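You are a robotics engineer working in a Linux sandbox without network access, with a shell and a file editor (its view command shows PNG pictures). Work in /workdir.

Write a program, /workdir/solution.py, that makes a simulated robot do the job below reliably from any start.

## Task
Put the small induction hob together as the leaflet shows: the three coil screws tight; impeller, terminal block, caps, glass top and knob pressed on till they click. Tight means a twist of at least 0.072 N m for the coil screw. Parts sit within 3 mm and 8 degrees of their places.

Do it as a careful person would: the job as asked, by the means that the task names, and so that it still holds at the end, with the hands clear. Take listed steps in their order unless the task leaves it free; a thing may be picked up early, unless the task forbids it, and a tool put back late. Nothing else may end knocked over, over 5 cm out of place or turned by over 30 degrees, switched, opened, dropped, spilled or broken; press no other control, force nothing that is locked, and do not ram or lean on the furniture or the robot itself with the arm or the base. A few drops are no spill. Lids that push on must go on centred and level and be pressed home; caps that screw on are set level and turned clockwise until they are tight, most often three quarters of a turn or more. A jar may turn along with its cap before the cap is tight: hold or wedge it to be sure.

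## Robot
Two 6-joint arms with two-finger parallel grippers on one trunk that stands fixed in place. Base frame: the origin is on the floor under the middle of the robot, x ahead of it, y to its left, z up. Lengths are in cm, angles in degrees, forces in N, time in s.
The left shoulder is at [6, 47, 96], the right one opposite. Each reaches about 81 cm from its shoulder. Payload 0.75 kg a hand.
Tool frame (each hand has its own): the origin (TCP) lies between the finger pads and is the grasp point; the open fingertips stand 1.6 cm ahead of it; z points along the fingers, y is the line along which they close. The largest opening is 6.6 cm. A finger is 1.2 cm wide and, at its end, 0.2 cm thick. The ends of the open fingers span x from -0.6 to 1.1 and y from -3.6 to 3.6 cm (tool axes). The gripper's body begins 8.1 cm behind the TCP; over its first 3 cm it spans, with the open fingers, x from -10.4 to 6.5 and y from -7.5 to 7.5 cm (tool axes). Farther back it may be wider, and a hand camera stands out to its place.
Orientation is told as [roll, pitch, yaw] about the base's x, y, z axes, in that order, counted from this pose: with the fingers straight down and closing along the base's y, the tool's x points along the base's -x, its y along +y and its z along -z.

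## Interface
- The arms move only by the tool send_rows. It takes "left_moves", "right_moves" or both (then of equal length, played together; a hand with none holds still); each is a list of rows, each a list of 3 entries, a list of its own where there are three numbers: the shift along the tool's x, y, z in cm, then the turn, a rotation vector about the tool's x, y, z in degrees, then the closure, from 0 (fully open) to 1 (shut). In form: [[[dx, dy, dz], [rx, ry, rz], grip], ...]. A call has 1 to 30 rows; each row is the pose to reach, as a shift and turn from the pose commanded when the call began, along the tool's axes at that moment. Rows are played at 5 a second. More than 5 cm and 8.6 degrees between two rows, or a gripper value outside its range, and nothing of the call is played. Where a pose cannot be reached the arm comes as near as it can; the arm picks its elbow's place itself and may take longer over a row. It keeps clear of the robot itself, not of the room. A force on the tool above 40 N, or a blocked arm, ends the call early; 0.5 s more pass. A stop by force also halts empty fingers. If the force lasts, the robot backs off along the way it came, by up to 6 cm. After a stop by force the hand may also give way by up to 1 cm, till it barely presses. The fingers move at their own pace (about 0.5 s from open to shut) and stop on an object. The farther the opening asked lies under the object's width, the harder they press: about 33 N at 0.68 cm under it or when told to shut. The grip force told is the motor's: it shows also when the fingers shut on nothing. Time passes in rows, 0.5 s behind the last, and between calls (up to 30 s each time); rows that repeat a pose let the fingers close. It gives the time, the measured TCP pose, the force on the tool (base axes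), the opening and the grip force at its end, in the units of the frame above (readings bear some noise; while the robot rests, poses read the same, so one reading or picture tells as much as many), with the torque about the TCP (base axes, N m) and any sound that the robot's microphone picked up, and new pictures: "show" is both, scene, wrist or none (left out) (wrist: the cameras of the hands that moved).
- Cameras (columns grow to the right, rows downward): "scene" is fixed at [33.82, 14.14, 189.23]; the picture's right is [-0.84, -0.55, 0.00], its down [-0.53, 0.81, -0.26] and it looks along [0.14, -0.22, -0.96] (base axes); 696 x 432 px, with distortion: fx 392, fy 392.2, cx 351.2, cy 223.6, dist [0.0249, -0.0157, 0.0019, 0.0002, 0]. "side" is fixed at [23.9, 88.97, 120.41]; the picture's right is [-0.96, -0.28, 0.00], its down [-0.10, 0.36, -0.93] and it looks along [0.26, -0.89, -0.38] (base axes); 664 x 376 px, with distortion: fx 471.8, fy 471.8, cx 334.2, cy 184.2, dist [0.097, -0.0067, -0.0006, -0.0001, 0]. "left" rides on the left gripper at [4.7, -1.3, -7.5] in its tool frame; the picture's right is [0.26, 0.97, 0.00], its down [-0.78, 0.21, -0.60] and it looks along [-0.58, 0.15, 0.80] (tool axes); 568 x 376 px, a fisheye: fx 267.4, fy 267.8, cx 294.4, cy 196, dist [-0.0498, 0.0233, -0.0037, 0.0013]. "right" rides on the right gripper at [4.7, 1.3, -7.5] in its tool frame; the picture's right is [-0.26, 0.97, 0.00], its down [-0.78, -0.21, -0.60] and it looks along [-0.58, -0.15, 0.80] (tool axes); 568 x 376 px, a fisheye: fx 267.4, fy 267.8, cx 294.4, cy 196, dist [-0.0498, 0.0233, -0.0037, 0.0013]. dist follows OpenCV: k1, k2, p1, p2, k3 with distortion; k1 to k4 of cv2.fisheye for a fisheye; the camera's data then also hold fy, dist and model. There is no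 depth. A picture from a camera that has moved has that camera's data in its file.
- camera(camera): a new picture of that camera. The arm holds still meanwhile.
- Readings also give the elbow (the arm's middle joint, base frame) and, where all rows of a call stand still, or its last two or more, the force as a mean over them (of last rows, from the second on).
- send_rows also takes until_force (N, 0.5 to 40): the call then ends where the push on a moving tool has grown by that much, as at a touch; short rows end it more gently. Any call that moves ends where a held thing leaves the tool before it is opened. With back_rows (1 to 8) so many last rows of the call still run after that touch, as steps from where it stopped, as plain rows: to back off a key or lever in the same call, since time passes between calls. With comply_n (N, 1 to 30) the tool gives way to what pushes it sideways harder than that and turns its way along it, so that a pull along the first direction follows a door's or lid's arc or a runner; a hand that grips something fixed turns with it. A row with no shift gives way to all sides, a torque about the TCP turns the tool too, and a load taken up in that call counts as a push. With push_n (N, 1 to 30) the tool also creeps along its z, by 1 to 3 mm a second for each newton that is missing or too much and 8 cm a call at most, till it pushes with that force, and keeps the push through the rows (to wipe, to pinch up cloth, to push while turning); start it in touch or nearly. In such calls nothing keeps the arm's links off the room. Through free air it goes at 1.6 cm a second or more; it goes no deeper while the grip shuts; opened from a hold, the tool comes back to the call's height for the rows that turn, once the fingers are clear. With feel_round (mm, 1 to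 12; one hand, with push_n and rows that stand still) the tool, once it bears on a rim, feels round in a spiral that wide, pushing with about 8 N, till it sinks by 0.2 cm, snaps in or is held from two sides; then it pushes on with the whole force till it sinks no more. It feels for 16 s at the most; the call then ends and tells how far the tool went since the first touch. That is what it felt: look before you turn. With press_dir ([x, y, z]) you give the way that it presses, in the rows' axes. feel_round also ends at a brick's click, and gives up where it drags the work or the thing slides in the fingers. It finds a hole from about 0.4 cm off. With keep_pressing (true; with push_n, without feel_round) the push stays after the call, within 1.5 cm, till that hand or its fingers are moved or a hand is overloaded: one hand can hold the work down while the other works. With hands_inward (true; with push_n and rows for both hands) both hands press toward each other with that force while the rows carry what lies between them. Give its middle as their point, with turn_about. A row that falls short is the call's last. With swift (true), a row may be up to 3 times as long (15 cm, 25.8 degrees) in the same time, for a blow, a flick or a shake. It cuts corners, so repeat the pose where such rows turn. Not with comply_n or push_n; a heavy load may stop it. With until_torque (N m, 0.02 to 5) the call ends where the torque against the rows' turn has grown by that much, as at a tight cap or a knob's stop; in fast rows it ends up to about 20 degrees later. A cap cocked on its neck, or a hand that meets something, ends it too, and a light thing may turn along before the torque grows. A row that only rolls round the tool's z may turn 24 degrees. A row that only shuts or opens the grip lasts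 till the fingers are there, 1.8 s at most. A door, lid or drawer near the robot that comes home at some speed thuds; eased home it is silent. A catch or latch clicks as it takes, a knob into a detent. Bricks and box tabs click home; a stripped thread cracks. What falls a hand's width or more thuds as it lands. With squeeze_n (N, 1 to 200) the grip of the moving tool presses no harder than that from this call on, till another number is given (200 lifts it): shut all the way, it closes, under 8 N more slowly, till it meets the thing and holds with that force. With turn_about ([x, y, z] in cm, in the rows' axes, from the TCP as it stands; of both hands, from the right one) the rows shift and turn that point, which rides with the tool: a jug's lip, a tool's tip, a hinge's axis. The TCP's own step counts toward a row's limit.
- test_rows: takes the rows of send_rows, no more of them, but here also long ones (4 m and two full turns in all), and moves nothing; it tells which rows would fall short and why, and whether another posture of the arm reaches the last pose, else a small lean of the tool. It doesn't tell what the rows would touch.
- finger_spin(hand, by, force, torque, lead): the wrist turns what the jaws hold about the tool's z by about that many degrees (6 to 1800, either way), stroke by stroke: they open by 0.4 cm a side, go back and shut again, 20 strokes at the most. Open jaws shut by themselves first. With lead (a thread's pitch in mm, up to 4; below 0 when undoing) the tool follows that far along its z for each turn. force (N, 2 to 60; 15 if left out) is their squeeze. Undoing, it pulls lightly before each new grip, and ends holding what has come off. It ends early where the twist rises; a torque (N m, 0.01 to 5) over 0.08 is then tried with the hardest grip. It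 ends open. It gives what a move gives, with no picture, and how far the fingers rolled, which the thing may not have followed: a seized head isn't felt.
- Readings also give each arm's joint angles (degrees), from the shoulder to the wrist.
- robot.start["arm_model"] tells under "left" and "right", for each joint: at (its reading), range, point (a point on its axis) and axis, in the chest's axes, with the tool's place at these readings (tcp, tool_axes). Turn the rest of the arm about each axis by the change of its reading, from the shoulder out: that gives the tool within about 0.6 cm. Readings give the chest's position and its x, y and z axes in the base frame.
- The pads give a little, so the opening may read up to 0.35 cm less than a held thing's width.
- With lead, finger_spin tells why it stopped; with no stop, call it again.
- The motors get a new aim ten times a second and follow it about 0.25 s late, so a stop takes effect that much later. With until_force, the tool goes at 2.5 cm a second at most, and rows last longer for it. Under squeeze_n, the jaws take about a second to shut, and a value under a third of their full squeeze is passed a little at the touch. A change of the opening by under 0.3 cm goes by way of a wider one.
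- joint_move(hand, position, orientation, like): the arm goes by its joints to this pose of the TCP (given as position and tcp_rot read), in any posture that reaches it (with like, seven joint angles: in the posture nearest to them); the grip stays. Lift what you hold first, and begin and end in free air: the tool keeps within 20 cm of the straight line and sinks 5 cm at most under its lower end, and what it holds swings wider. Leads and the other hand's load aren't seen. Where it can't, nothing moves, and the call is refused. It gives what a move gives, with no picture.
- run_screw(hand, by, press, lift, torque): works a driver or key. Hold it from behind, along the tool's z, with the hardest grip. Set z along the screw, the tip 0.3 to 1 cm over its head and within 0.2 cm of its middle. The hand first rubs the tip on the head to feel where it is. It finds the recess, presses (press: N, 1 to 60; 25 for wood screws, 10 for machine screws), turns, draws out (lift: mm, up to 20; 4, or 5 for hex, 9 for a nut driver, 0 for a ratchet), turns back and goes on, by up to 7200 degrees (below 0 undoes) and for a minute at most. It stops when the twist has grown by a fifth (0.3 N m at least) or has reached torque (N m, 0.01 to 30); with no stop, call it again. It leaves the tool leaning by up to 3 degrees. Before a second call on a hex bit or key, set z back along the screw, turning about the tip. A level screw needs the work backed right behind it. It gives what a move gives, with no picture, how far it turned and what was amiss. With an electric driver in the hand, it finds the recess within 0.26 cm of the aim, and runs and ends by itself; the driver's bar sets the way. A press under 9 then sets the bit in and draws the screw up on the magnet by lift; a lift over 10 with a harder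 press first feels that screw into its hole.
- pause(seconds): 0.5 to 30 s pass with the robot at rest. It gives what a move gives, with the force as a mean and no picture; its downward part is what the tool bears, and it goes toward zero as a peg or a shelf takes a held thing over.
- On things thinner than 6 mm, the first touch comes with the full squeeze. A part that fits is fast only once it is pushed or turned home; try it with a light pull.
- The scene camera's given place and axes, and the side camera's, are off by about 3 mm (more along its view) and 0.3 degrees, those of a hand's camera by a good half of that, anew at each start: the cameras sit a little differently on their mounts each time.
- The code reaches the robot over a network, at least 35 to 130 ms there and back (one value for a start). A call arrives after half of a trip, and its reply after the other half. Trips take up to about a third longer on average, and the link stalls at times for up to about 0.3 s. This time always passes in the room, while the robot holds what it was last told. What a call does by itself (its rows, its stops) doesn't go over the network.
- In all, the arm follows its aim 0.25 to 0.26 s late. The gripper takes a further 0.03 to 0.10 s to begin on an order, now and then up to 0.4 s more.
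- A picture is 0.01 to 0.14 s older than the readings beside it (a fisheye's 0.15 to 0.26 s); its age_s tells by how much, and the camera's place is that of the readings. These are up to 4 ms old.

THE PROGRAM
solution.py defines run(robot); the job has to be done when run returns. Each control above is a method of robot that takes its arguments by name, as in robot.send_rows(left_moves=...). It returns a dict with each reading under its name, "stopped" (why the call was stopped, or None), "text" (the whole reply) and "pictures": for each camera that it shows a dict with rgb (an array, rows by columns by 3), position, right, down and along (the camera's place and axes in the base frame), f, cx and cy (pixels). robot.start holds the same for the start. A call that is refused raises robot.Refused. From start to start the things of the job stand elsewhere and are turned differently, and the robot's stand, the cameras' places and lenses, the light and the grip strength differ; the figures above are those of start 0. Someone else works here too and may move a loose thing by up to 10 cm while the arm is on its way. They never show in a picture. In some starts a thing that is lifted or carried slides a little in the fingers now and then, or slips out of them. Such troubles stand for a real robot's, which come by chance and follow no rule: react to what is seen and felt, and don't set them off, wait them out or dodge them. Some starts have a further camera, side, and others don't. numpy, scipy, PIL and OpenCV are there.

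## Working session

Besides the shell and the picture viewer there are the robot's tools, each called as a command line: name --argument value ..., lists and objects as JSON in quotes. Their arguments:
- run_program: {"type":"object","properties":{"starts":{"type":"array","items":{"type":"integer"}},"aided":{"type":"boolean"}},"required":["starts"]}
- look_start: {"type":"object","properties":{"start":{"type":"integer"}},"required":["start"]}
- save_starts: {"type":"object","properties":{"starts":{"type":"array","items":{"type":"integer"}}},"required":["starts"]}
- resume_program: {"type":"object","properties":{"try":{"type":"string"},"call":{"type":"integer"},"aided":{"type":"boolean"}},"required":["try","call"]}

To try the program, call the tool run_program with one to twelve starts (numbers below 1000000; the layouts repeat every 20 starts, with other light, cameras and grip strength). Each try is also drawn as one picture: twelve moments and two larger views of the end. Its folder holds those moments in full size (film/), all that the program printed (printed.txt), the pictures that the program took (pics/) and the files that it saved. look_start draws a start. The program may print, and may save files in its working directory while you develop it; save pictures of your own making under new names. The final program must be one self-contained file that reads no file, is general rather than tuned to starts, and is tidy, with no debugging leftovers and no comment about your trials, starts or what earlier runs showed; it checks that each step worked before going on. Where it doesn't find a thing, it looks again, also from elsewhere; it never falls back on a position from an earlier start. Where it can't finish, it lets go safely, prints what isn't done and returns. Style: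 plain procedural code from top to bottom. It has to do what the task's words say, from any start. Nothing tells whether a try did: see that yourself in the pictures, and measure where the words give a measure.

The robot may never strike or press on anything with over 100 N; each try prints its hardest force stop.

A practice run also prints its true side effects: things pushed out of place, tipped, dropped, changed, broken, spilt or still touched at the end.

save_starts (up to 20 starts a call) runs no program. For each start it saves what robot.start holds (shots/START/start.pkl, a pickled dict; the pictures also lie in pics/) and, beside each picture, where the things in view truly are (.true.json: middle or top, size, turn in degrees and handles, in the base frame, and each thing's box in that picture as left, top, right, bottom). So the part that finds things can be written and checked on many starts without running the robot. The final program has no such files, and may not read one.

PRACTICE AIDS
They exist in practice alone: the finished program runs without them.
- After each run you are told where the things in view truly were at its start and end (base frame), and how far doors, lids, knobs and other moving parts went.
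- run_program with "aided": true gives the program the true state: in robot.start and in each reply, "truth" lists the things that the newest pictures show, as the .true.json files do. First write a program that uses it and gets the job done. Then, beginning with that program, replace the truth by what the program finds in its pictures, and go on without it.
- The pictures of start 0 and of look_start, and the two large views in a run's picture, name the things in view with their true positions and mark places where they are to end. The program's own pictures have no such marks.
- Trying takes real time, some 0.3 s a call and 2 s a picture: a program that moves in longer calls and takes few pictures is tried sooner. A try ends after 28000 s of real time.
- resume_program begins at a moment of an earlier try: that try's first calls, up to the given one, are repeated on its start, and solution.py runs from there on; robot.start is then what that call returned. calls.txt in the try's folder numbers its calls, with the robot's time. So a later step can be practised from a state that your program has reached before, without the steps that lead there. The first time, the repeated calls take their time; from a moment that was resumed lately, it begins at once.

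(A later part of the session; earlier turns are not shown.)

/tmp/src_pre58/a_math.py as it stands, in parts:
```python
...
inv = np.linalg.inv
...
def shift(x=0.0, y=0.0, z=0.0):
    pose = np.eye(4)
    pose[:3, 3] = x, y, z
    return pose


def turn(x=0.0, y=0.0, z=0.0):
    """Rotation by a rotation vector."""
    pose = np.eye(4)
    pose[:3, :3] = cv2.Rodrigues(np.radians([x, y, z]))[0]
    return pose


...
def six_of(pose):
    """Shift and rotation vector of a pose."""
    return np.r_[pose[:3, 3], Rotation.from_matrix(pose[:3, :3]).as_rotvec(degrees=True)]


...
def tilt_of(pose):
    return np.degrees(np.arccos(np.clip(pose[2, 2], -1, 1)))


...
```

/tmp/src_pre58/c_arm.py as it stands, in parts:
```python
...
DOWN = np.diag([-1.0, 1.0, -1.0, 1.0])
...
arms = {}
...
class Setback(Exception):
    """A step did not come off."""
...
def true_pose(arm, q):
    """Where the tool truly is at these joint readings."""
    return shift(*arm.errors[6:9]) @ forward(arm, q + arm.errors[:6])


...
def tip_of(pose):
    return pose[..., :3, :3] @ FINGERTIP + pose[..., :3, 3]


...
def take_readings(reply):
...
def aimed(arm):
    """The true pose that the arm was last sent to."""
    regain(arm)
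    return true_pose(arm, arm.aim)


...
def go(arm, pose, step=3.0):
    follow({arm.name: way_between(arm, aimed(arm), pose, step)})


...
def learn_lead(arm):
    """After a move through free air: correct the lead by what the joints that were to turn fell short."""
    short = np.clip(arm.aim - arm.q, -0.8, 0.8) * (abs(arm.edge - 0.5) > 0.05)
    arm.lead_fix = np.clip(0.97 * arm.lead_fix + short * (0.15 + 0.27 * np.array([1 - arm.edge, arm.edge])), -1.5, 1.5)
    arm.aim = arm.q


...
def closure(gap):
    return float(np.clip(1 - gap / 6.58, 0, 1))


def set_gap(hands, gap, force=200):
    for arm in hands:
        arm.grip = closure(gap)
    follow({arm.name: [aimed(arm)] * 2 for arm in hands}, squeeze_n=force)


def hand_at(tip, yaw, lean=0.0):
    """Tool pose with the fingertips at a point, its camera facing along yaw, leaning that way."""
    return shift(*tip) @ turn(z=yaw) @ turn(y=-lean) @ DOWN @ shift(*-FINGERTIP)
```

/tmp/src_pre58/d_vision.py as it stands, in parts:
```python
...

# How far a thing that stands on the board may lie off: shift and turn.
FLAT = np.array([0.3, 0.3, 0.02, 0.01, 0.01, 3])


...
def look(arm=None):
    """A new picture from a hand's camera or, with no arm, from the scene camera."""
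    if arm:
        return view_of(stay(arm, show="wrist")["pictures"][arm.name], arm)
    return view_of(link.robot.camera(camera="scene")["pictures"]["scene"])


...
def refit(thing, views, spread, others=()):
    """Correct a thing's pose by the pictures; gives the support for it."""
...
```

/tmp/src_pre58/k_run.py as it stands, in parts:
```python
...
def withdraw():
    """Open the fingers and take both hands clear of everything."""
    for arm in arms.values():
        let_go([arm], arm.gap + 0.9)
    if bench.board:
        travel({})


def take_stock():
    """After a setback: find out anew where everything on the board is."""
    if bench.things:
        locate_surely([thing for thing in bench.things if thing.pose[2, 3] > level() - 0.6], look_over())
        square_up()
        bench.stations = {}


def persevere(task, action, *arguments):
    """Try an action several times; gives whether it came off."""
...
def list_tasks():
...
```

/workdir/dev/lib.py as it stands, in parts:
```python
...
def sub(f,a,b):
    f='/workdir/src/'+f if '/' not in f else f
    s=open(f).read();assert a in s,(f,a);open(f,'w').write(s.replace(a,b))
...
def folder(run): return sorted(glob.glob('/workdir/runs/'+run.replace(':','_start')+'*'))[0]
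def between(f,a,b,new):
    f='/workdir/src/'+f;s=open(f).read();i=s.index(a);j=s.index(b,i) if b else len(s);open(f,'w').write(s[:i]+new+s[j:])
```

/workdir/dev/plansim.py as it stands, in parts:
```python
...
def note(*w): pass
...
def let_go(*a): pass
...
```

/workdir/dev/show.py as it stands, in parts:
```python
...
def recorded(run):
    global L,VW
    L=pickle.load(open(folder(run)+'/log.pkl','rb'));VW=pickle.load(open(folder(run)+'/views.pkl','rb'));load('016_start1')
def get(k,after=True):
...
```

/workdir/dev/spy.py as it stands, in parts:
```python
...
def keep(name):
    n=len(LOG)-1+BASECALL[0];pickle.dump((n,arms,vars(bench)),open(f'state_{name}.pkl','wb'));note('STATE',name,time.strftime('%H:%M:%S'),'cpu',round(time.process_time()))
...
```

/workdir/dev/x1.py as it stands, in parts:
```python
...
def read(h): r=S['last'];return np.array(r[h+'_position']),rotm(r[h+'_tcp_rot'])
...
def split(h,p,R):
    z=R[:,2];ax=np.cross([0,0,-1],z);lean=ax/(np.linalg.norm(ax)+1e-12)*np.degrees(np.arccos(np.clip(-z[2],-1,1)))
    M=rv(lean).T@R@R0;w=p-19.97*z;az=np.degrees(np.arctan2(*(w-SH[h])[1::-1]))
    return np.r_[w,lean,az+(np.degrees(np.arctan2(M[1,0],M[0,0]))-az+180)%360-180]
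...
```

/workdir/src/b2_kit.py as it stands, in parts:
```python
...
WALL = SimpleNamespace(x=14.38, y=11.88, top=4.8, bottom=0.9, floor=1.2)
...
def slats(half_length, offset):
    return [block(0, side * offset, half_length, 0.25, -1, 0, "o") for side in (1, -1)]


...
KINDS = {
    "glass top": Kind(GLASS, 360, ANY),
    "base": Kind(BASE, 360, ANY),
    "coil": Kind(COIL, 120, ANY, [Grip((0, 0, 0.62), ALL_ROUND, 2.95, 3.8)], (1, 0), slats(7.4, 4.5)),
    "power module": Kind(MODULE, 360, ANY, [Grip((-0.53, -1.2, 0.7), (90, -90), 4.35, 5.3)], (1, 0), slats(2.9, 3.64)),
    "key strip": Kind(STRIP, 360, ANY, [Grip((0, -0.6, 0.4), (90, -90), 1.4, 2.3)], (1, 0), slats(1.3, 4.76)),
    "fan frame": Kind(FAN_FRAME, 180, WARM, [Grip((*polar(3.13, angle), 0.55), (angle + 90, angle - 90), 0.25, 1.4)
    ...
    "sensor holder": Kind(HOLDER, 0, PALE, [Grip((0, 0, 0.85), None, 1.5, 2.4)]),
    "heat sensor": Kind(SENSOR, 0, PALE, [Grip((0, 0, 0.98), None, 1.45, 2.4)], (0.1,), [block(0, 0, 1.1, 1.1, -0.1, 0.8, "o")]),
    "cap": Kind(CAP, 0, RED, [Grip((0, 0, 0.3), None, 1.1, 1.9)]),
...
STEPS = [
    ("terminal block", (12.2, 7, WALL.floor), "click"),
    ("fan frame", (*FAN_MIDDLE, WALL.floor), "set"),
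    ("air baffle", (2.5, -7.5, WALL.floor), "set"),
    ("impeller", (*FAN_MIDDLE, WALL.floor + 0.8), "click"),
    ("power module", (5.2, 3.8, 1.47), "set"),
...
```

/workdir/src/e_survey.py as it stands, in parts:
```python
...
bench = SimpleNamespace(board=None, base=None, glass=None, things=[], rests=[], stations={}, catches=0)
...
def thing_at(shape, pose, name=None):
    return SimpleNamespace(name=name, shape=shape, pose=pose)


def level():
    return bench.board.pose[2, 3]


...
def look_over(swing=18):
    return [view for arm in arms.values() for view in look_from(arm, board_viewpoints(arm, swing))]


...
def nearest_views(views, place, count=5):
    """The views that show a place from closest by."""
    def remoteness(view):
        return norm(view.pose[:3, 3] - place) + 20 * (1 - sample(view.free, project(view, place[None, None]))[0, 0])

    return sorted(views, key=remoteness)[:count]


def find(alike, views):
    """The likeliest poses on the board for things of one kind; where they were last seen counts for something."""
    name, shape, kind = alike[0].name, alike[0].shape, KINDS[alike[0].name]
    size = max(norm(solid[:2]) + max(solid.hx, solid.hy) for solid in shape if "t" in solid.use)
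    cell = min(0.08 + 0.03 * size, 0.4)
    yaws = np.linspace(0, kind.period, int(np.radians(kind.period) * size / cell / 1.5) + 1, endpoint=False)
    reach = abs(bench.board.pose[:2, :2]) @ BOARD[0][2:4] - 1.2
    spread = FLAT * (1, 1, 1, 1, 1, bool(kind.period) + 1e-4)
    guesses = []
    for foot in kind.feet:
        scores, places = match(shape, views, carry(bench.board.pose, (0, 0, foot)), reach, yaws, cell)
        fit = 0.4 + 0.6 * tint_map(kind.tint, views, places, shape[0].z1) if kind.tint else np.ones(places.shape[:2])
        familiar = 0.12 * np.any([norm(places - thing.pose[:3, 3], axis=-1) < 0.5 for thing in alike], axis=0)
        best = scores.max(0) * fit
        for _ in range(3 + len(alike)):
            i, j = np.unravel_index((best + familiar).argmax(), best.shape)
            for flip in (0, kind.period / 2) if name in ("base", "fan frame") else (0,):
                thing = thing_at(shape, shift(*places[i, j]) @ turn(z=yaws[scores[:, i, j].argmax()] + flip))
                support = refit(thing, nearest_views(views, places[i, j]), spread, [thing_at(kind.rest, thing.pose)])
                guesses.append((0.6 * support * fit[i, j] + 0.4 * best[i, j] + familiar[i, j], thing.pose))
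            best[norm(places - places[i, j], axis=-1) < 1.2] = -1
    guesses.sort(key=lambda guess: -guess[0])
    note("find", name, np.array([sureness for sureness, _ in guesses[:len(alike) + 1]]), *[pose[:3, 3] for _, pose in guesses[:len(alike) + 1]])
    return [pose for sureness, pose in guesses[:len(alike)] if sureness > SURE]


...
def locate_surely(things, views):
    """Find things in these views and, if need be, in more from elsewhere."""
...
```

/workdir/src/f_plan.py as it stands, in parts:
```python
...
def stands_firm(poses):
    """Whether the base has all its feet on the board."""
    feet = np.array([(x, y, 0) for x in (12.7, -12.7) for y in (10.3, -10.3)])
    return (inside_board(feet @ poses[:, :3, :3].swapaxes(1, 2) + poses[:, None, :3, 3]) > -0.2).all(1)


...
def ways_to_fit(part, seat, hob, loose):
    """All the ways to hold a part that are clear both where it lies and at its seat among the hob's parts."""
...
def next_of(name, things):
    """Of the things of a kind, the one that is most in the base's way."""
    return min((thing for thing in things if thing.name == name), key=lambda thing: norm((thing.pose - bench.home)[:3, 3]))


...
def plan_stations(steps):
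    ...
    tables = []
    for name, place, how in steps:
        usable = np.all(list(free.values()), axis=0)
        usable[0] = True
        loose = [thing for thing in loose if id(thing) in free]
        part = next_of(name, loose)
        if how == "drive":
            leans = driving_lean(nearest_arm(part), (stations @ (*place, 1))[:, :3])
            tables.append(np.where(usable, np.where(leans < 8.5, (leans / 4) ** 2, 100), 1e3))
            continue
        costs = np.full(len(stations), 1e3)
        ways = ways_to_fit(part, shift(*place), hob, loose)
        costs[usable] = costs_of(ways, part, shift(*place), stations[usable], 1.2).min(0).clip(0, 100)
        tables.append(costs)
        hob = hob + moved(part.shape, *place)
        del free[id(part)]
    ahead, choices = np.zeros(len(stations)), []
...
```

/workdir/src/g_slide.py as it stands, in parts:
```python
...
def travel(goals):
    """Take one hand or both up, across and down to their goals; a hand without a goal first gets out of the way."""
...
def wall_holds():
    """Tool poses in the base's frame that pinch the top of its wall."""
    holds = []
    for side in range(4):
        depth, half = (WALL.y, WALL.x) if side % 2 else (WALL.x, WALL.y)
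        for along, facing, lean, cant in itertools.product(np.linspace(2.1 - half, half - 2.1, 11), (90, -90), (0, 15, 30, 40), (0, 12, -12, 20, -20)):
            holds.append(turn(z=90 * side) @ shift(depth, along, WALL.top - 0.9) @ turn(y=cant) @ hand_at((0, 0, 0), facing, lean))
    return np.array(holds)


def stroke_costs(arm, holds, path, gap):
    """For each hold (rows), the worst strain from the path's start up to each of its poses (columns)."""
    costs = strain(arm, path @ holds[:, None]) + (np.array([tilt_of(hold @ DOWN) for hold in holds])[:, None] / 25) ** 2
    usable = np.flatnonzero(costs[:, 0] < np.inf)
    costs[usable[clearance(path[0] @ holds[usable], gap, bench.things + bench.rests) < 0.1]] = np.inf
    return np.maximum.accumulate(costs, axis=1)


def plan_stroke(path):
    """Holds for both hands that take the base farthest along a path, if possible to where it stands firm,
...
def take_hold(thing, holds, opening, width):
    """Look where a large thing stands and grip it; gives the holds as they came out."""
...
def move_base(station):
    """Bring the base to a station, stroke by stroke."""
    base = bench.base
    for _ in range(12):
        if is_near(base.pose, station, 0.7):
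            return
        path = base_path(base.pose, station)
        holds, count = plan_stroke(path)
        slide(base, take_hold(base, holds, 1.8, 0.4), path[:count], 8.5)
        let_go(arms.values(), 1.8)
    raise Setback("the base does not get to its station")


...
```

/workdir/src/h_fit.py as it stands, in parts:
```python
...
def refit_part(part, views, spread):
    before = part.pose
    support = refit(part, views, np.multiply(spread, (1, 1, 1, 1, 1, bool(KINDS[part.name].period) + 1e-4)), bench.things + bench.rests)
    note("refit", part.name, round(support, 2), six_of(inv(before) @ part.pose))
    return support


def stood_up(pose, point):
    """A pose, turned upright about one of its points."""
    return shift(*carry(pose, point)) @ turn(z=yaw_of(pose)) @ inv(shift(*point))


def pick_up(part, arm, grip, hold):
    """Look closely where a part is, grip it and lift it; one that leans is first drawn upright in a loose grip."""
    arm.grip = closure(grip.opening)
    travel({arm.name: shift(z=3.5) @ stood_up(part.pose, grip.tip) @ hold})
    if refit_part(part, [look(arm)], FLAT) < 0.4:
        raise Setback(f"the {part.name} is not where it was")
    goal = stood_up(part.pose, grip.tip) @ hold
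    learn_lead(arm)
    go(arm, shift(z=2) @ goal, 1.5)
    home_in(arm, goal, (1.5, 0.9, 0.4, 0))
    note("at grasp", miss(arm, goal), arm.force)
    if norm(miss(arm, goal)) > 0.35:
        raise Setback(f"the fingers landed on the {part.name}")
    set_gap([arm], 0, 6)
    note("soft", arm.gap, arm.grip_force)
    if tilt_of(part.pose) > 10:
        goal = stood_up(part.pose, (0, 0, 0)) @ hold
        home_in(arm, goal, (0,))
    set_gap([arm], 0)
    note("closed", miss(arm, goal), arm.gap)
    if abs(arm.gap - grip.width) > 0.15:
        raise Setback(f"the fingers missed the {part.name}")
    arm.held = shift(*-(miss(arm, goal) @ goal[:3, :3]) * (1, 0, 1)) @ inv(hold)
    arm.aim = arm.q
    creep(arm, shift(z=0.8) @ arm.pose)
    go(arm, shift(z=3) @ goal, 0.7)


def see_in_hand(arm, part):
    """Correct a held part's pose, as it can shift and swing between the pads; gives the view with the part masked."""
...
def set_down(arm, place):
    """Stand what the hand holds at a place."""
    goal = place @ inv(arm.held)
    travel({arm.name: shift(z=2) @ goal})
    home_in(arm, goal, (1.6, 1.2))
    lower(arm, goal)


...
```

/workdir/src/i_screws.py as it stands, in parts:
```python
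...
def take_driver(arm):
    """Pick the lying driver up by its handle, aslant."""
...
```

```bash
cd /workdir && python - <<'E'
exec(open('/workdir/dev/lib.py').read())
between('g_slide.py','def plan_stroke(','def sliding_loads','''def plan_stroke(path):
    """Holds for both hands that take the base far along a path with little strain, if possible to where it stands firm,
    and the number of poses that they cover."""
    holds = wall_holds()
    costs = [stroke_costs(arm, holds, path, 1.8) for arm in arms.values()]
    left, right = (np.argsort(cost[:, 0])[:600] for cost in costs)
    bodies, tips = (holds @ (-2, 0, -10, 1))[:, :3], tip_of(holds)
    apart = cdist(tips[left], tips[right])
    spans = np.where((cdist(bodies[left], bodies[right]) > 22) & (apart > 15), 40 / (apart + 1), np.inf)
    gains = 0.5 * np.arange(len(path)) + np.r_[30 * stands_firm(path[:-1]) * (np.arange(len(path) - 1) > 2), 36]
    strokes = []
    for end in range(1, len(path)):
        pairs = costs[0][left, end, None] + costs[1][right, end] + spans
        strokes.append((pairs.min() - gains[end], *np.unravel_index(pairs.argmin(), pairs.shape), end + 1))
    cost, i, j, count = min(strokes)
    if cost == np.inf:
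        raise Setback("there is no hold on the base")
    return {"left": holds[left[i]], "right": holds[right[j]]}, count


''')
E
python dev/plansim.py 057:30,057:26,057:34 1 & cat > /tmp/g2.py <<'E'
exec(open('/workdir/dev/show.py').read())
R=[]
for st in ('29','32','35','36'):
    recorded('057:'+st)
    for i,d in enumerate(L[1:],1):
        if all(L[i-1][h+'_finger_gap']>1.6 and d[h+'_finger_gap']<1 for h in arms):
            take_readings(d)
            for h,a in arms.items(): a.errors=VW[-1]['errors'][h];R.append((abs(np.degrees(np.arcsin(true_pose(a,a.q)[2,1]))),d[h+'_finger_gap']))
R=np.array(R)
for m in (R[:,0]<5,R[:,0]>5): print(m.sum(),R[m].mean(0),R[m].min(0),R[m].max(0))
E
python /tmp/g2.py; wait
```

```text
77 [0.15 0.27] [0.   0.27] [0.47 0.27]
101 [12.12  0.42] [11.35  0.35] [12.71  0.51]
057:30 29 s 22 strokes [0 8] [20/20 32] [12/12 17] [12/20 34] term:r8,55,q36 [20/25 36] [0/12 18] fan :r25,56,q60 air :r20,56,q48 impe:r8,53,q54 powe:r30,58,q48 [0/15 20] [12/20 27] [0/19 8] key :l14,52,q55 cap:l0,50,q49 cap:l14,56,q27 [12/20 31] [15/12 24] cap:l8,56,q30 cap:l0,53,q38 [0/12 13] spri:r8,53,q44 spri:r8,55,q42 coil:r35,57,q54 scre:r14,56,q31 [20/25 37] [20/25 28] [15/0 18] scre:r14,54,q28 scre:r14,57,q29 [20/25 45] [0/19 10] drive0 drive5 [19/20 40] [0/15 22] drive1 [0/12 17] sens:r30,56,q36 heat:r30,56,q42 [25/20 46] [0 27] glass1.0 knob:r0,55,q39
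057:26 31 s 23 strokes [19/20 28] [15/19 18] [25/20 33] term:r8,55,q38 [20/25 36] [12/12 19] fan :r25,56,q63 air :r20,55,q50 impe:r8,53,q56 powe:r35,57,q51 [0/12 18] [19/41 33] key :l14,52,q57 cap:l0,51,q51 cap:l14,56,q28 [20/41 34] [15/12 19] cap:l14,55,q28 cap:l0,54,q41 [0/12 12] spri:r8,53,q45 spri:r8,55,q44 coil:r35,57,q55 scre:r14,57,q33 [20/20 37] [25/20 29] [0/15 18] scre:r14,54,q30 scre:r14,57,q30 [20/20 35] [0/19 20] drive0 drive7 [20/20 38] [0/15 23] drive3 [0/15 23] [20/20 32] sens:r25,55,q38 heat:r25,55,q41 [20/20 33] [15/15 19] [20/20 28] [0 26] glass2.1 knob:r8,54,q30
057:34 30 s 25 strokes [0 7] [20/20 29] [15/19 19] [25/20 35] term:r8,56,q40 [20/25 33] [15/12 20] fan :r30,56,q62 air :r20,56,q52 impe:r8,53,q59 powe:r35,57,q53 [0/20 19] [19/20 25] [0/19 9] key :l14,54,q61 cap:l0,52,q54 cap:l14,57,q29 [12/20 31] [15/12 22] cap:l14,55,q31 cap:l0,54,q44 [0/12 12] spri:r8,53,q48 spri:r8,55,q47 coil:r35,58,q58 scre:r14,57,q35 [20/20 36] [20/20 27] [15/12 20] scre:r14,55,q32 scre:r14,58,q33 [20/20 33] [12/19 21] drive0 drive9 [19/20 35] [12/12 25] drive3 [12/12 24] [20/20 31] sens:r25,56,q35 heat:r25,56,q43 [20/20 31] [15/15 19] [20/25 29] [0 27] glass2.9 knob:r8,54,q32
```

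```bash
cd /workdir && python - <<'E'
exec(open('/workdir/dev/lib.py').read())
sub('g_slide.py','shift(depth, along, WALL.top - 0.9) @ turn(y=cant) @ hand_at((0, 0, 0), facing, lean)','shift(depth, along, WALL.top - 0.5) @ turn(y=cant) @ hand_at((0, 0, -0.45), facing, lean)')
sub('g_slide.py','take_hold(base, holds, 1.8, 0.4)','take_hold(base, holds, 1.8, 0.5)')
E
cat dev/drv.py | head -20; python dev/drv.py '057:*' | cut -c1-330
```

```text
# drv.py RUN:start : the driver's story
import sys,glob,re
num=lambda s:[float(x) for x in re.findall(r'-?\d+\.?\d*',s)]
F=lambda v,k=2:','.join(f'{x:.{k}f}'.replace('0.','.') if abs(x)<1 else f'{x:.{k}f}' for x in v)
for f in sorted(glob.glob('/workdir/runs/'+sys.argv[1].replace(':','_start'))):
  out=''
  for l in open(f+'/notes.txt'):
    m=re.match(r'(\d+) c(\d+) v(-?\d+) (.*)',l)
    if not m: continue
    t,c,v,s=m.groups();n=num(s)
    if s.startswith('lying'): out+=f'\n{t} c{c} v{v} ly{F(n[:1])}'
    elif s.startswith('driver'): out+=f' | v{v} d{F(n[:1])} {F(n[1:4],1)} b{F(n[4:5],1)}'
    elif s.startswith('touch'): out+=f' T{F(n[:1])} {F(n[1:3],1)} F{n[6]:.0f}'
    elif s.startswith('rolled'): out+=f' R{s.split()[1][0]}{s.split()[2][0]}{n[0]:.0f} {F(n[1:4],1)} F{n[6]:.0f}'
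    elif s.startswith('STATE') and out: out+=f' [{s.split()[1]} c{c}]'
    elif s.startswith('SETBACK') and out: out+=' X:'+s[8:40]
  if out: print('==',f[-7:],out)
== start27 
1497 c1026 v149 ly.87 | v150 d.75 -.4,-.2,7.6 b-.3 | v151 d.84 .0,-.2,7.5 b-.2 | v152 d.77 .0,-.2,7.5 b-.3 T4.72 .1,-.0 F6 RFF152 .0,.0,4.5 F7 | v153 d.76 -.2,-.2,7.5 b-.3 T4.63 .0,-.0 F6 RFF151 -.1,.1,4.5 F5 | v154 d.75 -.2,-.3,7.5 b-.3 T4.76 .2,-.2 F8 RFF151 -.1,.1,4.4 F5 | v155 d.74 -.2,-.3,7.5 b-.3 T4.49 .1,-.0 F6 RFF152 .0,
1731 c1189 v162 ly.85 [t19 c1189]
1735 c1191 v163 ly.87 | v164 d.75 -.2,-.1,7.7 b-.1 | v165 d.72 -.2,-.1,7.7 b-.1 T4.73 -.0,-.2 F9 RFF152 -.3,-.1,4.1 F2 | v166 d.75 -.4,-.2,7.6 b-.1 T3.49 .1,-.1 F6 RFF152 -.2,.0,3.5 F4 | v167 d.76 -.3,-.1,7.7 b-.1 T3.42 .1,-.1 F4 RFF152 -.1,.1,3.4 F11 | v168 d.74 -.3,-.1,7.7 b-.2 T3.33 .2,-.1 F10 RFF152 -.1,-.1,3.2 F12 | v169 d.
2162 c1462 v183 ly.84 X:a screw does not get tight 
2235 c1500 v196 ly.88 | v197 d.79 -.2,-.1,7.7 b-.2 | v198 d.67 -.2,-.1,7.7 b-.2 T3.46 .2,-.3 F10 RFF152 -.0,-.0,3.4 F5 | v199 d.69 -.3,-.1,7.6 b-.3 T3.43 .1,-.0 F7 RFF152 -.2,.1,3.4 F9 | v200 d.71 -.2,-.1,7.6 b-.3 T3.36 .1,-.1 F9 RFF152 -.1,-.1,3.3 F5 | v201 d.75 -.3,-.1,7.6 b-.3 T3.35 .1,-.0 F10 RFF152 -.1,.0,3.3 F7 | v202 d.75
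2675 c1777 v216 ly.88 X:a screw does not get tight 
2748 c1815 v229 ly.86 | v230 d.79 -.3,-.1,7.6 b-.3 | v231 d.69 -.3,-.1,7.6 b-.3 T3.49 .1,-.1 F6 RFF152 -.2,.1,3.5 F5 | v232 d.69 -.2,-.1,7.7 b-.3 T3.36 .1,-.2 F7 RFF152 .1,.0,3.3 F5 | v233 d.73 -.3,-.1,7.6 b-.3 T3.41 .1,-.1 F7 RFF151 -.2,.1,3.3 F6 | v234 d.78 -.1,-.1,7.6 b-.3 T3.40 .1,.0 F6 RFF152 -.1,.1,3.4 F10 | v235 d.73 -.1,
3188 c2092 v249 ly.87 X:a screw does not get tight 
3260 c2130 v262 ly.88 | v263 d.77 -.3,-.1,7.7 b-.2 | v264 d.66 -.3,-.1,7.6 b-.2 T3.49 .1,-.1 F5 RFF152 -.1,.1,3.4 F12 | v265 d.71 -.3,-.1,7.7 b-.3 T3.38 .2,-.2 F10 RFT81 -.3,-.7,3.3 F0 | v266 d.76 .4,-.0,7.6 b-.3 T3.44 .1,.0 F6 RTF-18 .2,-.1,3.4 F5 | v267 d.78 .5,.0,7.5 b-.3 T3.50 .1,.1 F6 RFF152 .5,-.1,3.5 F5 | v268 d.72 -.1,-.
3533 c2320 v276 ly.85 X:the screwdriver has shifted in t
3604 c2358 v289 ly.87 | v290 d.78 -.3,-.1,7.5 b-.2 | v291 d.70 -.3,-.1,7.5 b-.2 T3.39 .1,-.0 F8 RFF152 -.2,.0,3.3 F12 | v292 d.75 -.2,-.1,7.5 b-.3 T3.34 .1,-.1 F11 RFF152 .0,.0,3.3 F7 | v293 d.71 -.2,-.1,7.6 b-.3 T3.32 .1,-.1 F6 RFF152 .0,.1,3.3 F12 | v294 d.71 -.3,-.1,7.6 b-.3 T3.24 .1,-.2 F6 RFT-83 -.1,-.1,3.3 F-3 | v295 d.74 
3807 c2502 v299 ly.87 X:the screwdriver has shifted in t
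== start29 
1386 c946 v120 ly.86 | v121 d.77 -.4,-.0,7.5 b-.3 | v122 d.79 -.4,-.1,7.5 b-.3 T4.94 .0,-.2 F10 RFF147 -.1,.2,4.6 F5 | v123 d.77 -.3,-.1,7.5 b-.3 T4.70 .1,.1 F6 RFF147 -.2,.2,4.5 F9 | v124 d.81 -.2,-.1,7.5 b-.3 T4.65 .1,-.0 F8 RFF147 -.0,.1,4.5 F6 | v125 d.80 -.3,-.1,7.5 b-.3 T4.58 .1,.0 F7 RFF147 -.1,.1,4.4 F8 | v126 d.79 -.3,-
1628 c1111 v132 ly.85 [t19 c1111]
1631 c1113 v133 ly.85 | v134 d.75 -.1,-.1,7.7 b-.2 | v135 d.74 -.1,-.2,7.7 b-.2 T4.78 .1,-.1 F6 RFF147 -.0,-.0,4.5 F4 | v136 d.77 -.2,-.2,7.7 b-.2 T4.67 .0,-.0 F6 RFF147 -.1,.0,4.5 F8 | v137 d.76 -.2,-.2,7.7 b-.2 T4.63 .2,-.3 F6 RFF147 .1,.1,4.6 F5 | v138 d.77 -.4,-.2,7.8 b-.3 T4.66 .1,.0 F7 RFF147 -.2,.1,4.3 F5 | v139 d.74 -.3,
1910 c1300 v147 ly.83 [t20 c1300]
1984 c1346 v152 ly.85 | v153 d.78 -.3,-.1,7.6 b-.3 | v154 d.68 -.4,-.1,7.7 b-.3 T4.72 .0,-.0 F6 RFF146 -.2,.1,4.5 F2 | v155 d.75 -.2,-.0,7.7 b-.3 T4.63 .0,.0 F10 RFF147 -.0,-.0,4.5 F6 | v156 d.79 -.2,-.1,7.6 b-.3 T4.68 .1,-.2 F10 RFF147 -.1,.0,4.5 F6 | v157 d.76 -.3,-.1,7.6 b-.3 T4.74 .1,-.0 F8 RFF147 -.1,.1,4.5 F3 | v158 d.75 -
2243 c1523 v166 ly.84 [t21 c1523] X:the sensor holder is not where i [t22 c1610] [t23 c1645]
2445 c1648 v190 ly.86
2473 c1667 v191 ly.84 [t24 c1667] [before c1729] [t25 c1764] [t26 c1779] [t27 c1808]
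2690 c1811 v209 ly.82
2718 c1831 v210 ly.85 [t28 c1831] [t29 c1841]
== start31 
1571 c1088 v155 ly.83 | v156 d.71 -.5,.1,7.6 b-.3 | v157 d.76 .1,.2,7.5 b-.3 | v158 d.65 .1,.2,7.4 b-.2 T5.06 .1,-.1 F7 RFF149 -.0,-.1,4.8 F1 | v159 d.68 -.0,.1,7.5 b-.3 T4.78 .1,-.0 F6 RFF149 .1,-.0,4.6 F9 | v160 d.65 -.2,.1,7.5 b-.3 T4.67 .1,.0 F6 RFF148 -.1,.1,4.5 F12 | v161 d.70 -.4,-.1,7.6 b-.3 T4.59 .1,.1 F6 RFF148 -.1,.2,
1879 c1304 v172 ly.83 [t19 c1304] X:the fingers landed on the base  X:the fingers landed on the base  X:the fingers landed on the base  X:the fingers landed on the base  X:the fingers landed on the base 
== start32 
1766 c1118 v178 ly.86 | v179 d.77 -.4,.0,7.6 b-.3 | v180 d.79 -.4,-.0,7.6 b-.3 T4.88 .1,-.0 F6 RFF150 -.2,.1,4.6 F2 | v181 d.73 -.3,-.0,7.6 b-.3 T4.67 .1,-.1 F7 RFF150 -.0,.1,4.5 F6 | v182 d.78 -.3,-.1,7.6 b-.3 T4.58 .1,.1 F6 RFF150 -.2,.2,4.4 F7 | v183 d.74 -.2,.0,7.5 b-.3 T4.57 .1,-.1 F7 RFF150 -.1,.1,4.4 F8 | v184 d.76 -.3,-.
2021 c1285 v191 ly.85 [t19 c1285]
2024 c1287 v192 ly.87 | v193 d.76 -.3,-.0,7.6 b-.3 | v194 d.72 -.1,.0,7.5 b-.3 T4.76 .0,-.0 F7 RFF150 .0,.0,4.6 F8 | v195 d.72 -.2,-.0,7.5 b-.3 T4.72 .0,-.0 F6 RFF150 -.1,.0,4.5 F4 | v196 d.74 -.2,.0,7.5 b-.3 T4.74 .0,-.1 F7 RFF150 -.0,.0,4.5 F5 | v197 d.75 -.3,.0,7.5 b-.3 T4.72 .1,-.0 F11 RFF150 -.1,.1,4.5 F9 | v198 d.75 -.3,.0
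2277 c1450 v205 ly.85 [t20 c1450]
2351 c1496 v210 ly.87 | v211 d.75 -.4,-.1,7.5 b-.2 | v212 d.82 .1,-.0,7.5 b-.2 | v213 d.79 .2,-.0,7.2 b-.3 T4.75 .0,-.0 F8 RFF150 .3,-.3,4.6 F11 | v214 d.75 -.3,-.1,7.2 b-.3 T4.69 .1,-.0 F6 RFF150 -.0,-.0,4.5 F5 | v215 d.74 -.3,-.2,7.2 b-.3 T4.64 .0,.0 F6 RFF150 -.3,.1,4.5 F4 | v216 d.72 -.0,.0,7.0 b-.3 T4.55 .1,-.0 F9 RFF149 -.
2566 c1630 v221 ly.87 X:the screwdriver has shifted in t
2643 c1668 v234 ly.85 | v235 d.81 -.6,-.3,7.7 b-.3 | v236 d.85 -.2,-.5,7.6 b-.3 | v237 d.79 -.2,-.5,7.7 b-.4 T4.22 .1,-.0 F7 RFT-32 .1,-.1,4.1 F1 | v238 d.80 -.3,-.4,7.7 b-.4 T4.16 .1,-.1 F11 RTT-108 .0,-.2,4.1 F-0 | v239 d.79 -.6,-.4,7.7 b-.4
2761 c1751 v240 ly.85 [t21 c1751] [t22 c1801] [t23 c1833]
2890 c1836 v251 ly.84
2919 c1856 v252 ly.83 [t24 c1856] [before c1918] [t25 c1952] [t26 c1968] [t27 c1999]
3142 c2002 v270 ly.82
3170 c2021 v271 ly.85 [t28 c2021] [t29 c2031]
== start35 
1301 c908 v118 ly.86 | v119 d.74 -.4,-.1,7.6 b-.2 | v120 d.71 -.4,-.1,7.7 b-.2 T4.74 .1,-.1 F5 RFF151 -.2,.2,4.5 F1 | v121 d.71 -.3,-.1,7.5 b-.3 T4.87 -.0,-.0 F10 RFF151 -.1,.1,4.5 F8 | v122 d.72 -.3,-.1,7.5 b-.3 T4.83 .1,-.0 F8 RFF151 -.1,.2,4.5 F5 | v123 d.71 -.0,-.1,7.2 b-.3 T4.87 .1,-.1 F6 RFF152 -.1,.1,4.5 F5 | v124 d.75 -.
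1546 c1072 v131 ly.87 [t19 c1072]
1550 c1074 v132 ly.86 | v133 d.75 -.3,-.0,7.7 b-.2 | v134 d.65 -.3,-.1,7.8 b-.3 T4.60 .1,-.1 F12 RFF152 -.0,-.0,4.4 F11 | v135 d.68 -.4,-.1,7.8 b-.3 T4.54 .1,-.1 F3 RFF152 -.2,.1,4.4 F8 | v136 d.71 -.2,-.1,7.7 b-.3 T4.52 .2,-.2 F11 RFF151 -.0,.1,4.3 F6 | v137 d.76 -.3,-.1,7.7 b-.3 T4.57 .1,-.0 F6 RFF151 -.2,.1,4.3 F3 | v138 d.73
1792 c1236 v144 ly.85 [t20 c1236]
1866 c1283 v149 ly.86 | v150 d.75 -.3,.0,7.7 b-.1 | v151 d.74 -.2,-.0,7.7 b-.1 T4.90 .0,-.2 F7 RFF151 -.1,.1,4.5 F4 | v152 d.72 -.2,.0,7.7 b-.1 T4.65 .0,-.1 F11 RFF152 -.0,.0,4.5 F0 | v153 d.71 -.2,.0,7.7 b-.1 T4.59 .1,.1 F9 RFF152 -.1,.1,4.4 F9 | v154 d.74 -.2,.0,7.7 b-.2 T4.24 .1,-.1 F6 RFF151 -.4,-.1,4.0 F6 | v155 d.68 .0,-.1
2106 c1446 v162 ly.87 [t21 c1446] [t22 c1495] [t23 c1528]
2230 c1531 v173 ly.87
2259 c1554 v174 ly.87 [t24 c1554] [before c1616] [t25 c1652] [t26 c1652] [t27 c1684]
2459 c1687 v191 ly.84
2486 c1709 v192 ly.85 [t28 c1709] [t29 c1719]
== start36 
1721 c1106 v177 ly.87 | v178 d.73 -.2,-.2,7.6 b-.2 | v179 d.73 -.2,-.2,7.6 b-.2 T4.70 .0,.1 F6 RFF148 -.1,.1,4.5 F4 | v180 d.73 -.2,-.3,7.6 b-.2 T4.60 .1,.1 F8 RFF148 -.0,.1,4.5 F9 | v181 d.70 -.2,-.2,7.6 b-.2 T4.61 -.0,.1 F6 RFF148 -.0,.0,4.5 F3 | v182 d.69 -.2,-.1,7.5 b-.2 T4.58 -.0,-.1 F9 RFF148 -.0,.0,4.4 F10 | v183 d.71 -.2
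1944 c1251 v189 ly.85 [t19 c1251]
1948 c1253 v190 ly.87 | v191 d.72 -.4,.1,7.6 b-.3 | v192 d.70 -.4,.0,7.7 b-.3 T4.68 .1,-.1 F7 RFF149 -.1,.1,4.5 F6 | v193 d.70 -.4,.1,7.7 b-.3 T4.62 .0,-.1 F10 RFF148 -.2,.0,4.4 F11 | v194 d.72 -.2,.1,7.7 b-.3 T4.56 .0,.1 F6 RFF148 -.2,.1,4.4 F10 | v195 d.71 -.2,.1,7.6 b-.3 T4.57 -.0,.2 F6 RFF148 -.2,.1,4.4 F9 | v196 d.70 -.1,.1
2178 c1392 v202 ly.85 [t20 c1392]
2251 c1438 v207 ly.86 | v208 d.71 -.3,.1,7.6 b-.2 | v209 d.68 -.3,.1,7.6 b-.3 T4.84 .1,-.1 F6 RFF148 -.2,-.0,4.7 F-1 | v210 d.75 -.2,.1,7.6 b-.3 T4.72 .1,-.1 F8 RFF148 -.1,.1,4.6 F3 | v211 d.71 -.2,.1,7.6 b-.3 T4.78 .1,-.2 F2 RFF148 -.1,.1,4.5 F9 | v212 d.77 -.1,.1,7.6 b-.3 T4.58 .1,-.1 F10 RFF148 -.0,.1,4.5 F6 | v213 d.72 -.1,.
2510 c1611 v220 ly.86 [t21 c1611] X:the sensor holder has slid in th X:the sensor holder has slid in th [t22 c1787] X:the fingers missed the heat sens X:stopped in row 1 (right hand): t X:stopped in row 2 (right hand): t X:stopped in row 2 (right hand): t X:the fingers missed the heat sens
```

```bash
cd /workdir && python - <<'E'
exec(open('/workdir/dev/lib.py').read())
sub('f_plan.py','np.where(leans < 8.5, (leans / 4) ** 2, 100)','np.where(leans < 8, (leans / 3.6) ** 2, 100)')
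sub('k_run.py','''        locate_surely([thing for thing in bench.things if thing.pose[2, 3] > level() - 0.6], look_over())
''','''        views, before = look_over(), bench.board.pose
        refit(bench.board, views, (0.5, 0.5, 0.001, 0.001, 0.001, 1), bench.things)
        note("board", six_of(inv(before) @ bench.board.pose))
        for rest in bench.rests:
            rest.pose = bench.board.pose @ inv(before) @ rest.pose
        locate_surely([thing for thing in bench.things if thing.pose[2, 3] > level() - 0.6], views)
''')
E
(python dev/plansim.py 057:30,057:34 7 d > /tmp/o1 &) ; cat > /tmp/b1.py <<'E'
exec(open('/workdir/dev/show.py').read())
for st in ('29','31','36'):
  recorded('057:'+st)
  for k in [int(l.split()[2][1:]) for l in open(folder('057:'+st)+'/notes.txt') if 'find base' in l][2:5]:
    V=[get(i) for i in range(k-11,k+1)];b=bench.board.pose;s=refit(bench.board,V,(.5,.5,.001,.001,.001,1),bench.things);print(st,k,s,six_of(inv(b)@bench.board.pose))
E
python /tmp/b1.py; python dev/plansim.py 057:26,057:29 6 d; sleep 20; cat /tmp/o1
```

```text
29 181 0.8898443706284324 [-1.17 -0.07 -0.    0.    0.   -1.28]
31 53 0.8926223420166786 [-0.03 -0.02  0.   -0.   -0.    0.04]
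31 152 0.9123037009398938 [ 0.02 -0.02  0.   -0.   -0.    0.06]
31 186 0.9234978681479223 [ 0.02 -0.02  0.   -0.   -0.    0.03]
36 39 0.8953482125930577 [-0.01  0.    0.   -0.   -0.    0.02]
36 131 0.9139462713658177 [ 0.02  0.    0.   -0.   -0.    0.04]
36 147 0.905107814417207 [ 0.02  0.01  0.   -0.   -0.    0.04]
Still running in the background as job /tmp/bash_jobs.1000/65bb15f07b7f (pid 15972).
```

```bash
sleep 5; cat /tmp/o1; cat /tmp/bash_jobs.1000/65bb15f07b7f/stdout | tail -n +8; top -bn1 | head -12 | tail -6
```

```text
  PID USER      PR  NI    VIRT    RES    SHR S  %CPU  %MEM     TIME+ COMMAND
15978 agent     20   0  555660 177736  54248 R 102.4   4.4   9:36.17 python3.13
15986 agent     20   0  559072 181840  53880 R  97.5   4.5   9:49.22 python3.13
    1 root      10 -10   67368  15012   9996 S   0.0   0.4   3:55.62 process_a+
    2 root      20   0       0      0      0 S   0.0   0.0   0:00.01 kthreadd
    3 root      20   0       0      0      0 S   0.0   0.0   0:00.00 pool_work+
```

```bash
kill -INT 15978 15986; sleep 3; cat /tmp/o1; cat /tmp/bash_jobs.1000/65bb15f07b7f/stdout | tail -n +8; tail -12 /tmp/bash_jobs.1000/65bb15f07b7f/stderr | cut -c1-150; pgrep -a python
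```

```text
057:26 62 s 25 strokes MOVED spring [ 51. -38.]
057:26 63 s 23 strokes MOVED cap [38. 28.]
057:26 59 s 24 strokes MOVED sensor holder [ 54. -34.]
057:26 55 s 24 strokes MOVED spring [ 44. -36.]
057:26 67 s 23 strokes MOVED impeller [ 65. -39.]
057:26 68 s 23 strokes MOVED sensor holder [ 58. -38.]
057:29 64 s 26 strokes MOVED cap [38. 15.]
057:29 58 s 24 strokes MOVED cap [38. 15.]
057:29 67 s 24 strokes MOVED screwdriver [42. 35.]
    costs = [stroke_costs(arm, holds, path, 1.8) for arm in arms.values()]
             ~~~~~~~~~~~~^^^^^^^^^^^^^^^^^^^^^^^
  File "/workdir/src/g_slide.py", line 52, in stroke_costs
    costs[usable[clearance(path[0] @ holds[usable], gap, bench.things + bench.rests) < 0.1]] = np.inf
                 ~~~~~~~~~^^^^^^^^^^^^^^^^^^^^^^^^^^^^^^^^^^^^^^^^^^^^^^^^^^^^^^^^^^
  File "/workdir/src/f_plan.py", line 33, in clearance
    room[near] = np.minimum(room[near], distance_to(thing.shape, local[near]))
                                        ~~~~~~~~~~~^^^^^^^^^^^^^^^^^^^^^^^^^^
  File "/workdir/src/b_solids.py", line 118, in distance_to
    x, y, z = np.moveaxis(abs(local), -1, 0)
                          ~~~^^^^^^^
KeyboardInterrupt
```

```bash
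cd /workdir && kill 15978; cat /tmp/o1; python - <<'E'
exec(open('/workdir/dev/lib.py').read())
sub('d_vision.py','''# How far a thing that stands on the board may lie off: shift and turn.
FLAT = np.array([0.3, 0.3, 0.02, 0.01, 0.01, 3])
''','''# How far a thing may lie off, in shift and turn: one that stands on the board, and one that has fallen half off its slats.
FLAT = np.array([0.3, 0.3, 0.02, 0.01, 0.01, 3])
ASKEW = np.array([0.3, 0.3, 0.3, 4, 4, 3])
''')
sub('e_survey.py','''            for flip in (0, kind''','''            near = nearest_views(views, places[i, j])
            for flip in (0, kind''')
sub('e_survey.py','''                support = refit(thing, nearest_views(views, places[i, j]), spread, [thing_at(kind.rest, thing.pose)])
''','''                support = refit(thing, near, spread, [thing_at(kind.rest, thing.pose)])
                if support < 0.7 and len(kind.feet) > 1 and bench.things:
                    refit(thing, near, ASKEW)
                    support = refit(thing, near, ASKEW) - 0.05
''')
between('h_fit.py','def pick_up','    learn_lead(arm)','''def pick_up(part, arm, grip, hold):
    """Look closely where a part is, grip it and lift it; a round one that leans is first drawn upright in a loose grip."""
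    leaning = not KINDS[part.name].period and tilt_of(part.pose)

    def gripping_pose():
        return (stood_up(part.pose, grip.tip) if leaning else part.pose) @ hold

    arm.grip = closure(grip.opening)
    travel({arm.name: shift(z=3.5) @ gripping_pose()})
    if refit_part(part, [look(arm)], FLAT) < 0.4:
        raise Setback(f"the {part.name} is not where it was")
    goal = gripping_pose()
''')
sub('h_fit.py','    if tilt_of(part.pose) > 10:\n','    if leaning > 10:\n')
E
cat > dev/x10.py <<'E'
RESUME=None
def lift(name,lean):
    part=next_of(name,bench.things);seat=shift(*next(p for n,p,_ in STEPS if n==name))
    way=min(ways_to_fit(part,seat,bench.base.shape,bench.things+bench.rests),key=lambda w:w.cost+abs(tilt_of(w.take@DOWN)-lean))
    note('----',name,way.arm.name,round(tilt_of(way.take@DOWN)),six_of(part.pose));pick_up(part,way.arm,way.grip,way.take);return part,way
def drop(name,lean):
    part,way=lift(name,lean);go(way.arm,shift(*np.random.uniform(-1,1,2),4)@aimed(way.arm));set_gap([way.arm],way.grip.opening);way.arm.held=None
def again(name,lean):
    part,way=lift(name,lean);p=part.pose;see_in_hand(way.arm,part);set_down(way.arm,p);part.pose=p;let_go([way.arm],way.grip.opening)
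def drop_driver():
    a=arms['left'];take_driver(a);set_gap([a],4.8);a.held=None
def main():
    for t in list_tasks()[:3]: persevere(*t)
    P=(('power module',30),('key strip',14),('coil',35),('fan frame',25),('knob',0),('impeller',8))
    for p in P: persevere('drop',drop,*p)
    persevere('drop',drop_driver)
    try: withdraw();take_stock()
    except Setback as e: print(e)
    keep('dropped')
    for f,*a in [(again,*p) for p in P]+[(put_driver_back,),(again,'heat sensor',30)]:
        try: f(*a)
        except Exception as e: print(a,repr(e));note('SETBACK',e);withdraw()
E
./mk.sh x10
```

```text
2299 solution.py
```

run_program --starts '[26,30,34]' --aided true

```text
start 26: the program ran to its end; ended at 1323 s after 728 calls; force stops 0; side effects: none; picture: runs/058_start26/film.png
truly, at the start (base frame, cm): cooling fan frame middle [69.8, -41.5, 76.0], turned -90.0 degrees; green power module middle [49.8, -23.5, 77.1], turned -90.0 degrees; key and display strip middle [39.8, -1.5, 78.1], turned -90.0 degrees; touch key spring middle [52.8, -34.5, 76.0], turned -90.0 degrees; touch key spring middle [52.8, -39.0, 76.0], turned -90.0 degrees; air baffle middle [46.8, -41.5, 76.3], turned -90.0 degrees; induction coil middle [65.4, -25.5, 76.8], turned -90.0 degrees; sensor holder middle [52.8, -43.5, 75.9], turned -90.0 degrees; heat sensor middle [40.8, -32.5, 76.0], turned -90.0 degrees; fan impeller middle [60.3, -41.5, 75.9], turned -90.0 degrees; red retaining cap middle [39.8, 15.0, 75.8], turned -90.0 degrees; red retaining cap middle [39.8, 19.4, 75.8], turned -90.0 degrees; red retaining cap middle [39.8, 23.8, 75.8], turned -90.0 degrees; red retaining cap middle [39.8, 28.2, 75.8], turned -90.0 degrees; mains terminal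 block middle [46.8, -34.0, 76.0], turned -90.0 degrees; coil screw middle [40.8, -17.5, 75.8], turned -90.0 degrees
truly, at the end (base frame, cm): cooling fan frame middle [70.3, -41.9, 76.0], turned -98.0 degrees; green power module middle [50.1, -23.2, 77.1], turned -90.0 degrees; key and display strip middle [39.8, -1.5, 78.1], turned -91.0 degrees; touch key spring middle [52.8, -34.5, 76.0], turned -90.0 degrees; touch key spring middle [52.8, -39.0, 76.0], turned -90.0 degrees; air baffle middle [46.8, -41.5, 76.3], turned -90.0 degrees; induction coil middle [66.4, -25.5, 76.8], turned -90.0 degrees; sensor holder middle [52.8, -43.5, 75.9], turned -90.0 degrees; heat sensor middle [40.8, -32.4, 76.0], turned -89.0 degrees; fan impeller middle [60.4, -41.0, 75.9], turned -90.0 degrees; red retaining cap middle [39.8, 15.0, 75.8], turned -90.0 degrees; red retaining cap middle [39.8, 19.4, 75.8], turned -90.0 degrees; red retaining cap middle [39.8, 23.8, 75.8], turned -90.0 degrees; red retaining cap middle [39.8, 28.2, 75.8], turned -90.0 degrees; mains terminal block middle [44.2, -11.0, 77.3], turned 90.0 degrees; coil screw middle [40.8, -25.5, 75.8], turned -90.0 degrees
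Could not drop: min() iterable argument is empty.
Could not drop: min() iterable argument is empty.
Could not drop: min() iterable argument is empty.
Could not drop: min() iterable argument is empty.
Could not drop: min() iterable argument is empty.
Could not drop: .
Could not drop: .
Could not drop: .
Could not drop: .
Could not drop: .
['key strip', 14] ValueError('min() iterable argument is empty')
['knob', 0] StopIteration()

start 30: the program ran to its end; ended at 1294 s after 730 calls; force stops 0; side effects: none; picture: runs/058_start30/film.png
truly, at the start (base frame, cm): cooling fan frame middle [69.8, -41.5, 76.0], turned -90.0 degrees; green power module middle [49.8, -23.5, 77.1], turned -90.0 degrees; key and display strip middle [39.8, -1.5, 78.1], turned -90.0 degrees; touch key spring middle [52.8, -34.5, 76.0], turned -90.0 degrees; touch key spring middle [52.8, -39.0, 76.0], turned -90.0 degrees; air baffle middle [46.8, -41.5, 76.3], turned -90.0 degrees; induction coil middle [65.4, -25.5, 76.8], turned -90.0 degrees; sensor holder middle [52.8, -43.5, 75.9], turned -90.0 degrees; heat sensor middle [40.8, -32.5, 76.0], turned -90.0 degrees; fan impeller middle [60.3, -41.5, 75.9], turned -90.0 degrees; red retaining cap middle [39.8, 15.0, 75.8], turned -90.0 degrees; red retaining cap middle [39.8, 19.4, 75.8], turned -90.0 degrees; red retaining cap middle [39.8, 23.8, 75.8], turned -90.0 degrees; red retaining cap middle [39.8, 28.2, 75.8], turned -90.0 degrees; mains terminal block middle [46.8, -34.0, 76.0], turned -90.0 degrees; coil screw middle [40.8, -17.5, 75.8], turned -90.0 degrees
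truly, at the end (base frame, cm): cooling fan frame middle [69.9, -41.0, 76.0], turned -89.0 degrees; green power module middle [48.6, -24.6, 77.1], turned -90.0 degrees; key and display strip middle [39.8, -1.5, 78.1], turned -90.0 degrees; touch key spring middle [52.8, -34.5, 76.0], turned -90.0 degrees; touch key spring middle [52.8, -39.0, 76.0], turned -90.0 degrees; air baffle middle [46.8, -41.5, 76.3], turned -90.0 degrees; induction coil middle [65.0, -24.8, 76.8], turned -87.0 degrees; sensor holder middle [52.8, -43.5, 75.9], turned -90.0 degrees; heat sensor middle [40.8, -32.5, 76.0], turned -90.0 degrees; fan impeller middle [60.5, -40.8, 75.9], turned -92.0 degrees; red retaining cap middle [39.8, 15.0, 75.8], turned -90.0 degrees; red retaining cap middle [39.8, 19.4, 75.8], turned -90.0 degrees; red retaining cap middle [39.8, 23.8, 75.8], turned -90.0 degrees; red retaining cap middle [39.8, 28.2, 75.8], turned -90.0 degrees; mains terminal block middle [44.8, -11.3, 77.3], turned 88.0 degrees; coil screw middle [40.8, -17.5, 75.8], turned -90.0 degrees
Could not drop: min() iterable argument is empty.
Could not drop: min() iterable argument is empty.
Could not drop: min() iterable argument is empty.
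Could not drop: min() iterable argument is empty.
Could not drop: min() iterable argument is empty.
Could not drop: .
Could not drop: .
Could not drop: .
Could not drop: .
Could not drop: .
['key strip', 14] ValueError('min() iterable argument is empty')
['knob', 0] StopIteration()
['heat sensor', 30] Setback('the fingers missed the heat sensor')

start 34: the program ran to its end; ended at 1264 s after 731 calls; force stops 1, the hardest at 46 N; side effects: hob driver on the floor; picture: runs/058_start34/film.png
truly, at the start (base frame, cm): cooling fan frame middle [69.8, -41.5, 76.0], turned -90.0 degrees; green power module middle [49.8, -23.5, 77.1], turned -90.0 degrees; key and display strip middle [39.8, -1.5, 78.1], turned -90.0 degrees; touch key spring middle [52.8, -34.5, 76.0], turned -90.0 degrees; touch key spring middle [52.8, -39.0, 76.0], turned -90.0 degrees; air baffle middle [46.8, -41.5, 76.3], turned -90.0 degrees; induction coil middle [65.4, -25.5, 76.8], turned -90.0 degrees; sensor holder middle [52.8, -43.5, 75.9], turned -90.0 degrees; heat sensor middle [40.8, -32.5, 76.0], turned -90.0 degrees; fan impeller middle [60.3, -41.5, 75.9], turned -90.0 degrees; red retaining cap middle [39.8, 15.0, 75.8], turned -90.0 degrees; red retaining cap middle [39.8, 19.4, 75.8], turned -90.0 degrees; red retaining cap middle [39.8, 23.8, 75.8], turned -90.0 degrees; red retaining cap middle [39.8, 28.2, 75.8], turned -90.0 degrees; mains terminal block middle [46.8, -34.0, 76.0], turned -90.0 degrees; coil screw middle [40.8, -17.5, 75.8], turned -90.0 degrees
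truly, at the end (base frame, cm): cooling fan frame middle [70.9, -41.8, 76.0], turned -93.0 degrees; green power module middle [49.3, -24.3, 77.1], turned -90.0 degrees; key and display strip middle [39.8, -1.5, 78.1], turned -90.0 degrees; touch key spring middle [52.8, -34.5, 76.0], turned -90.0 degrees; touch key spring middle [52.8, -39.0, 76.0], turned -90.0 degrees; air baffle middle [46.8, -41.5, 76.3], turned -90.0 degrees; induction coil middle [65.1, -25.3, 76.8], turned -89.0 degrees; sensor holder middle [52.8, -43.5, 75.9], turned -90.0 degrees; heat sensor middle [40.8, -32.5, 76.0], turned -92.0 degrees; fan impeller middle [59.7, -41.9, 75.9], turned -90.0 degrees; red retaining cap middle [39.8, 15.0, 75.8], turned -90.0 degrees; red retaining cap middle [39.8, 19.4, 75.8], turned -90.0 degrees; red retaining cap middle [39.8, 23.8, 75.8], turned -90.0 degrees; red retaining cap middle [39.8, 28.2, 75.8], turned -90.0 degrees; mains terminal block middle [44.7, -11.6, 77.3], turned 89.0 degrees; coil screw middle [40.8, -25.5, 75.8], turned -90.0 degrees
Could not drop: min() iterable argument is empty.
Could not drop: min() iterable argument is empty.
Could not drop: min() iterable argument is empty.
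Could not drop: min() iterable argument is empty.
Could not drop: min() iterable argument is empty.
Could not drop: .
Could not drop: .
Could not drop: .
Could not drop: .
Could not drop: .
['key strip', 14] ValueError('min() iterable argument is empty')
['knob', 0] StopIteration()
[] Setback('stopped in row 1 (right hand): the force on the tool passed its limit at 46 N (the readings are from after the stop); the commanded pose is now the measured one')
```

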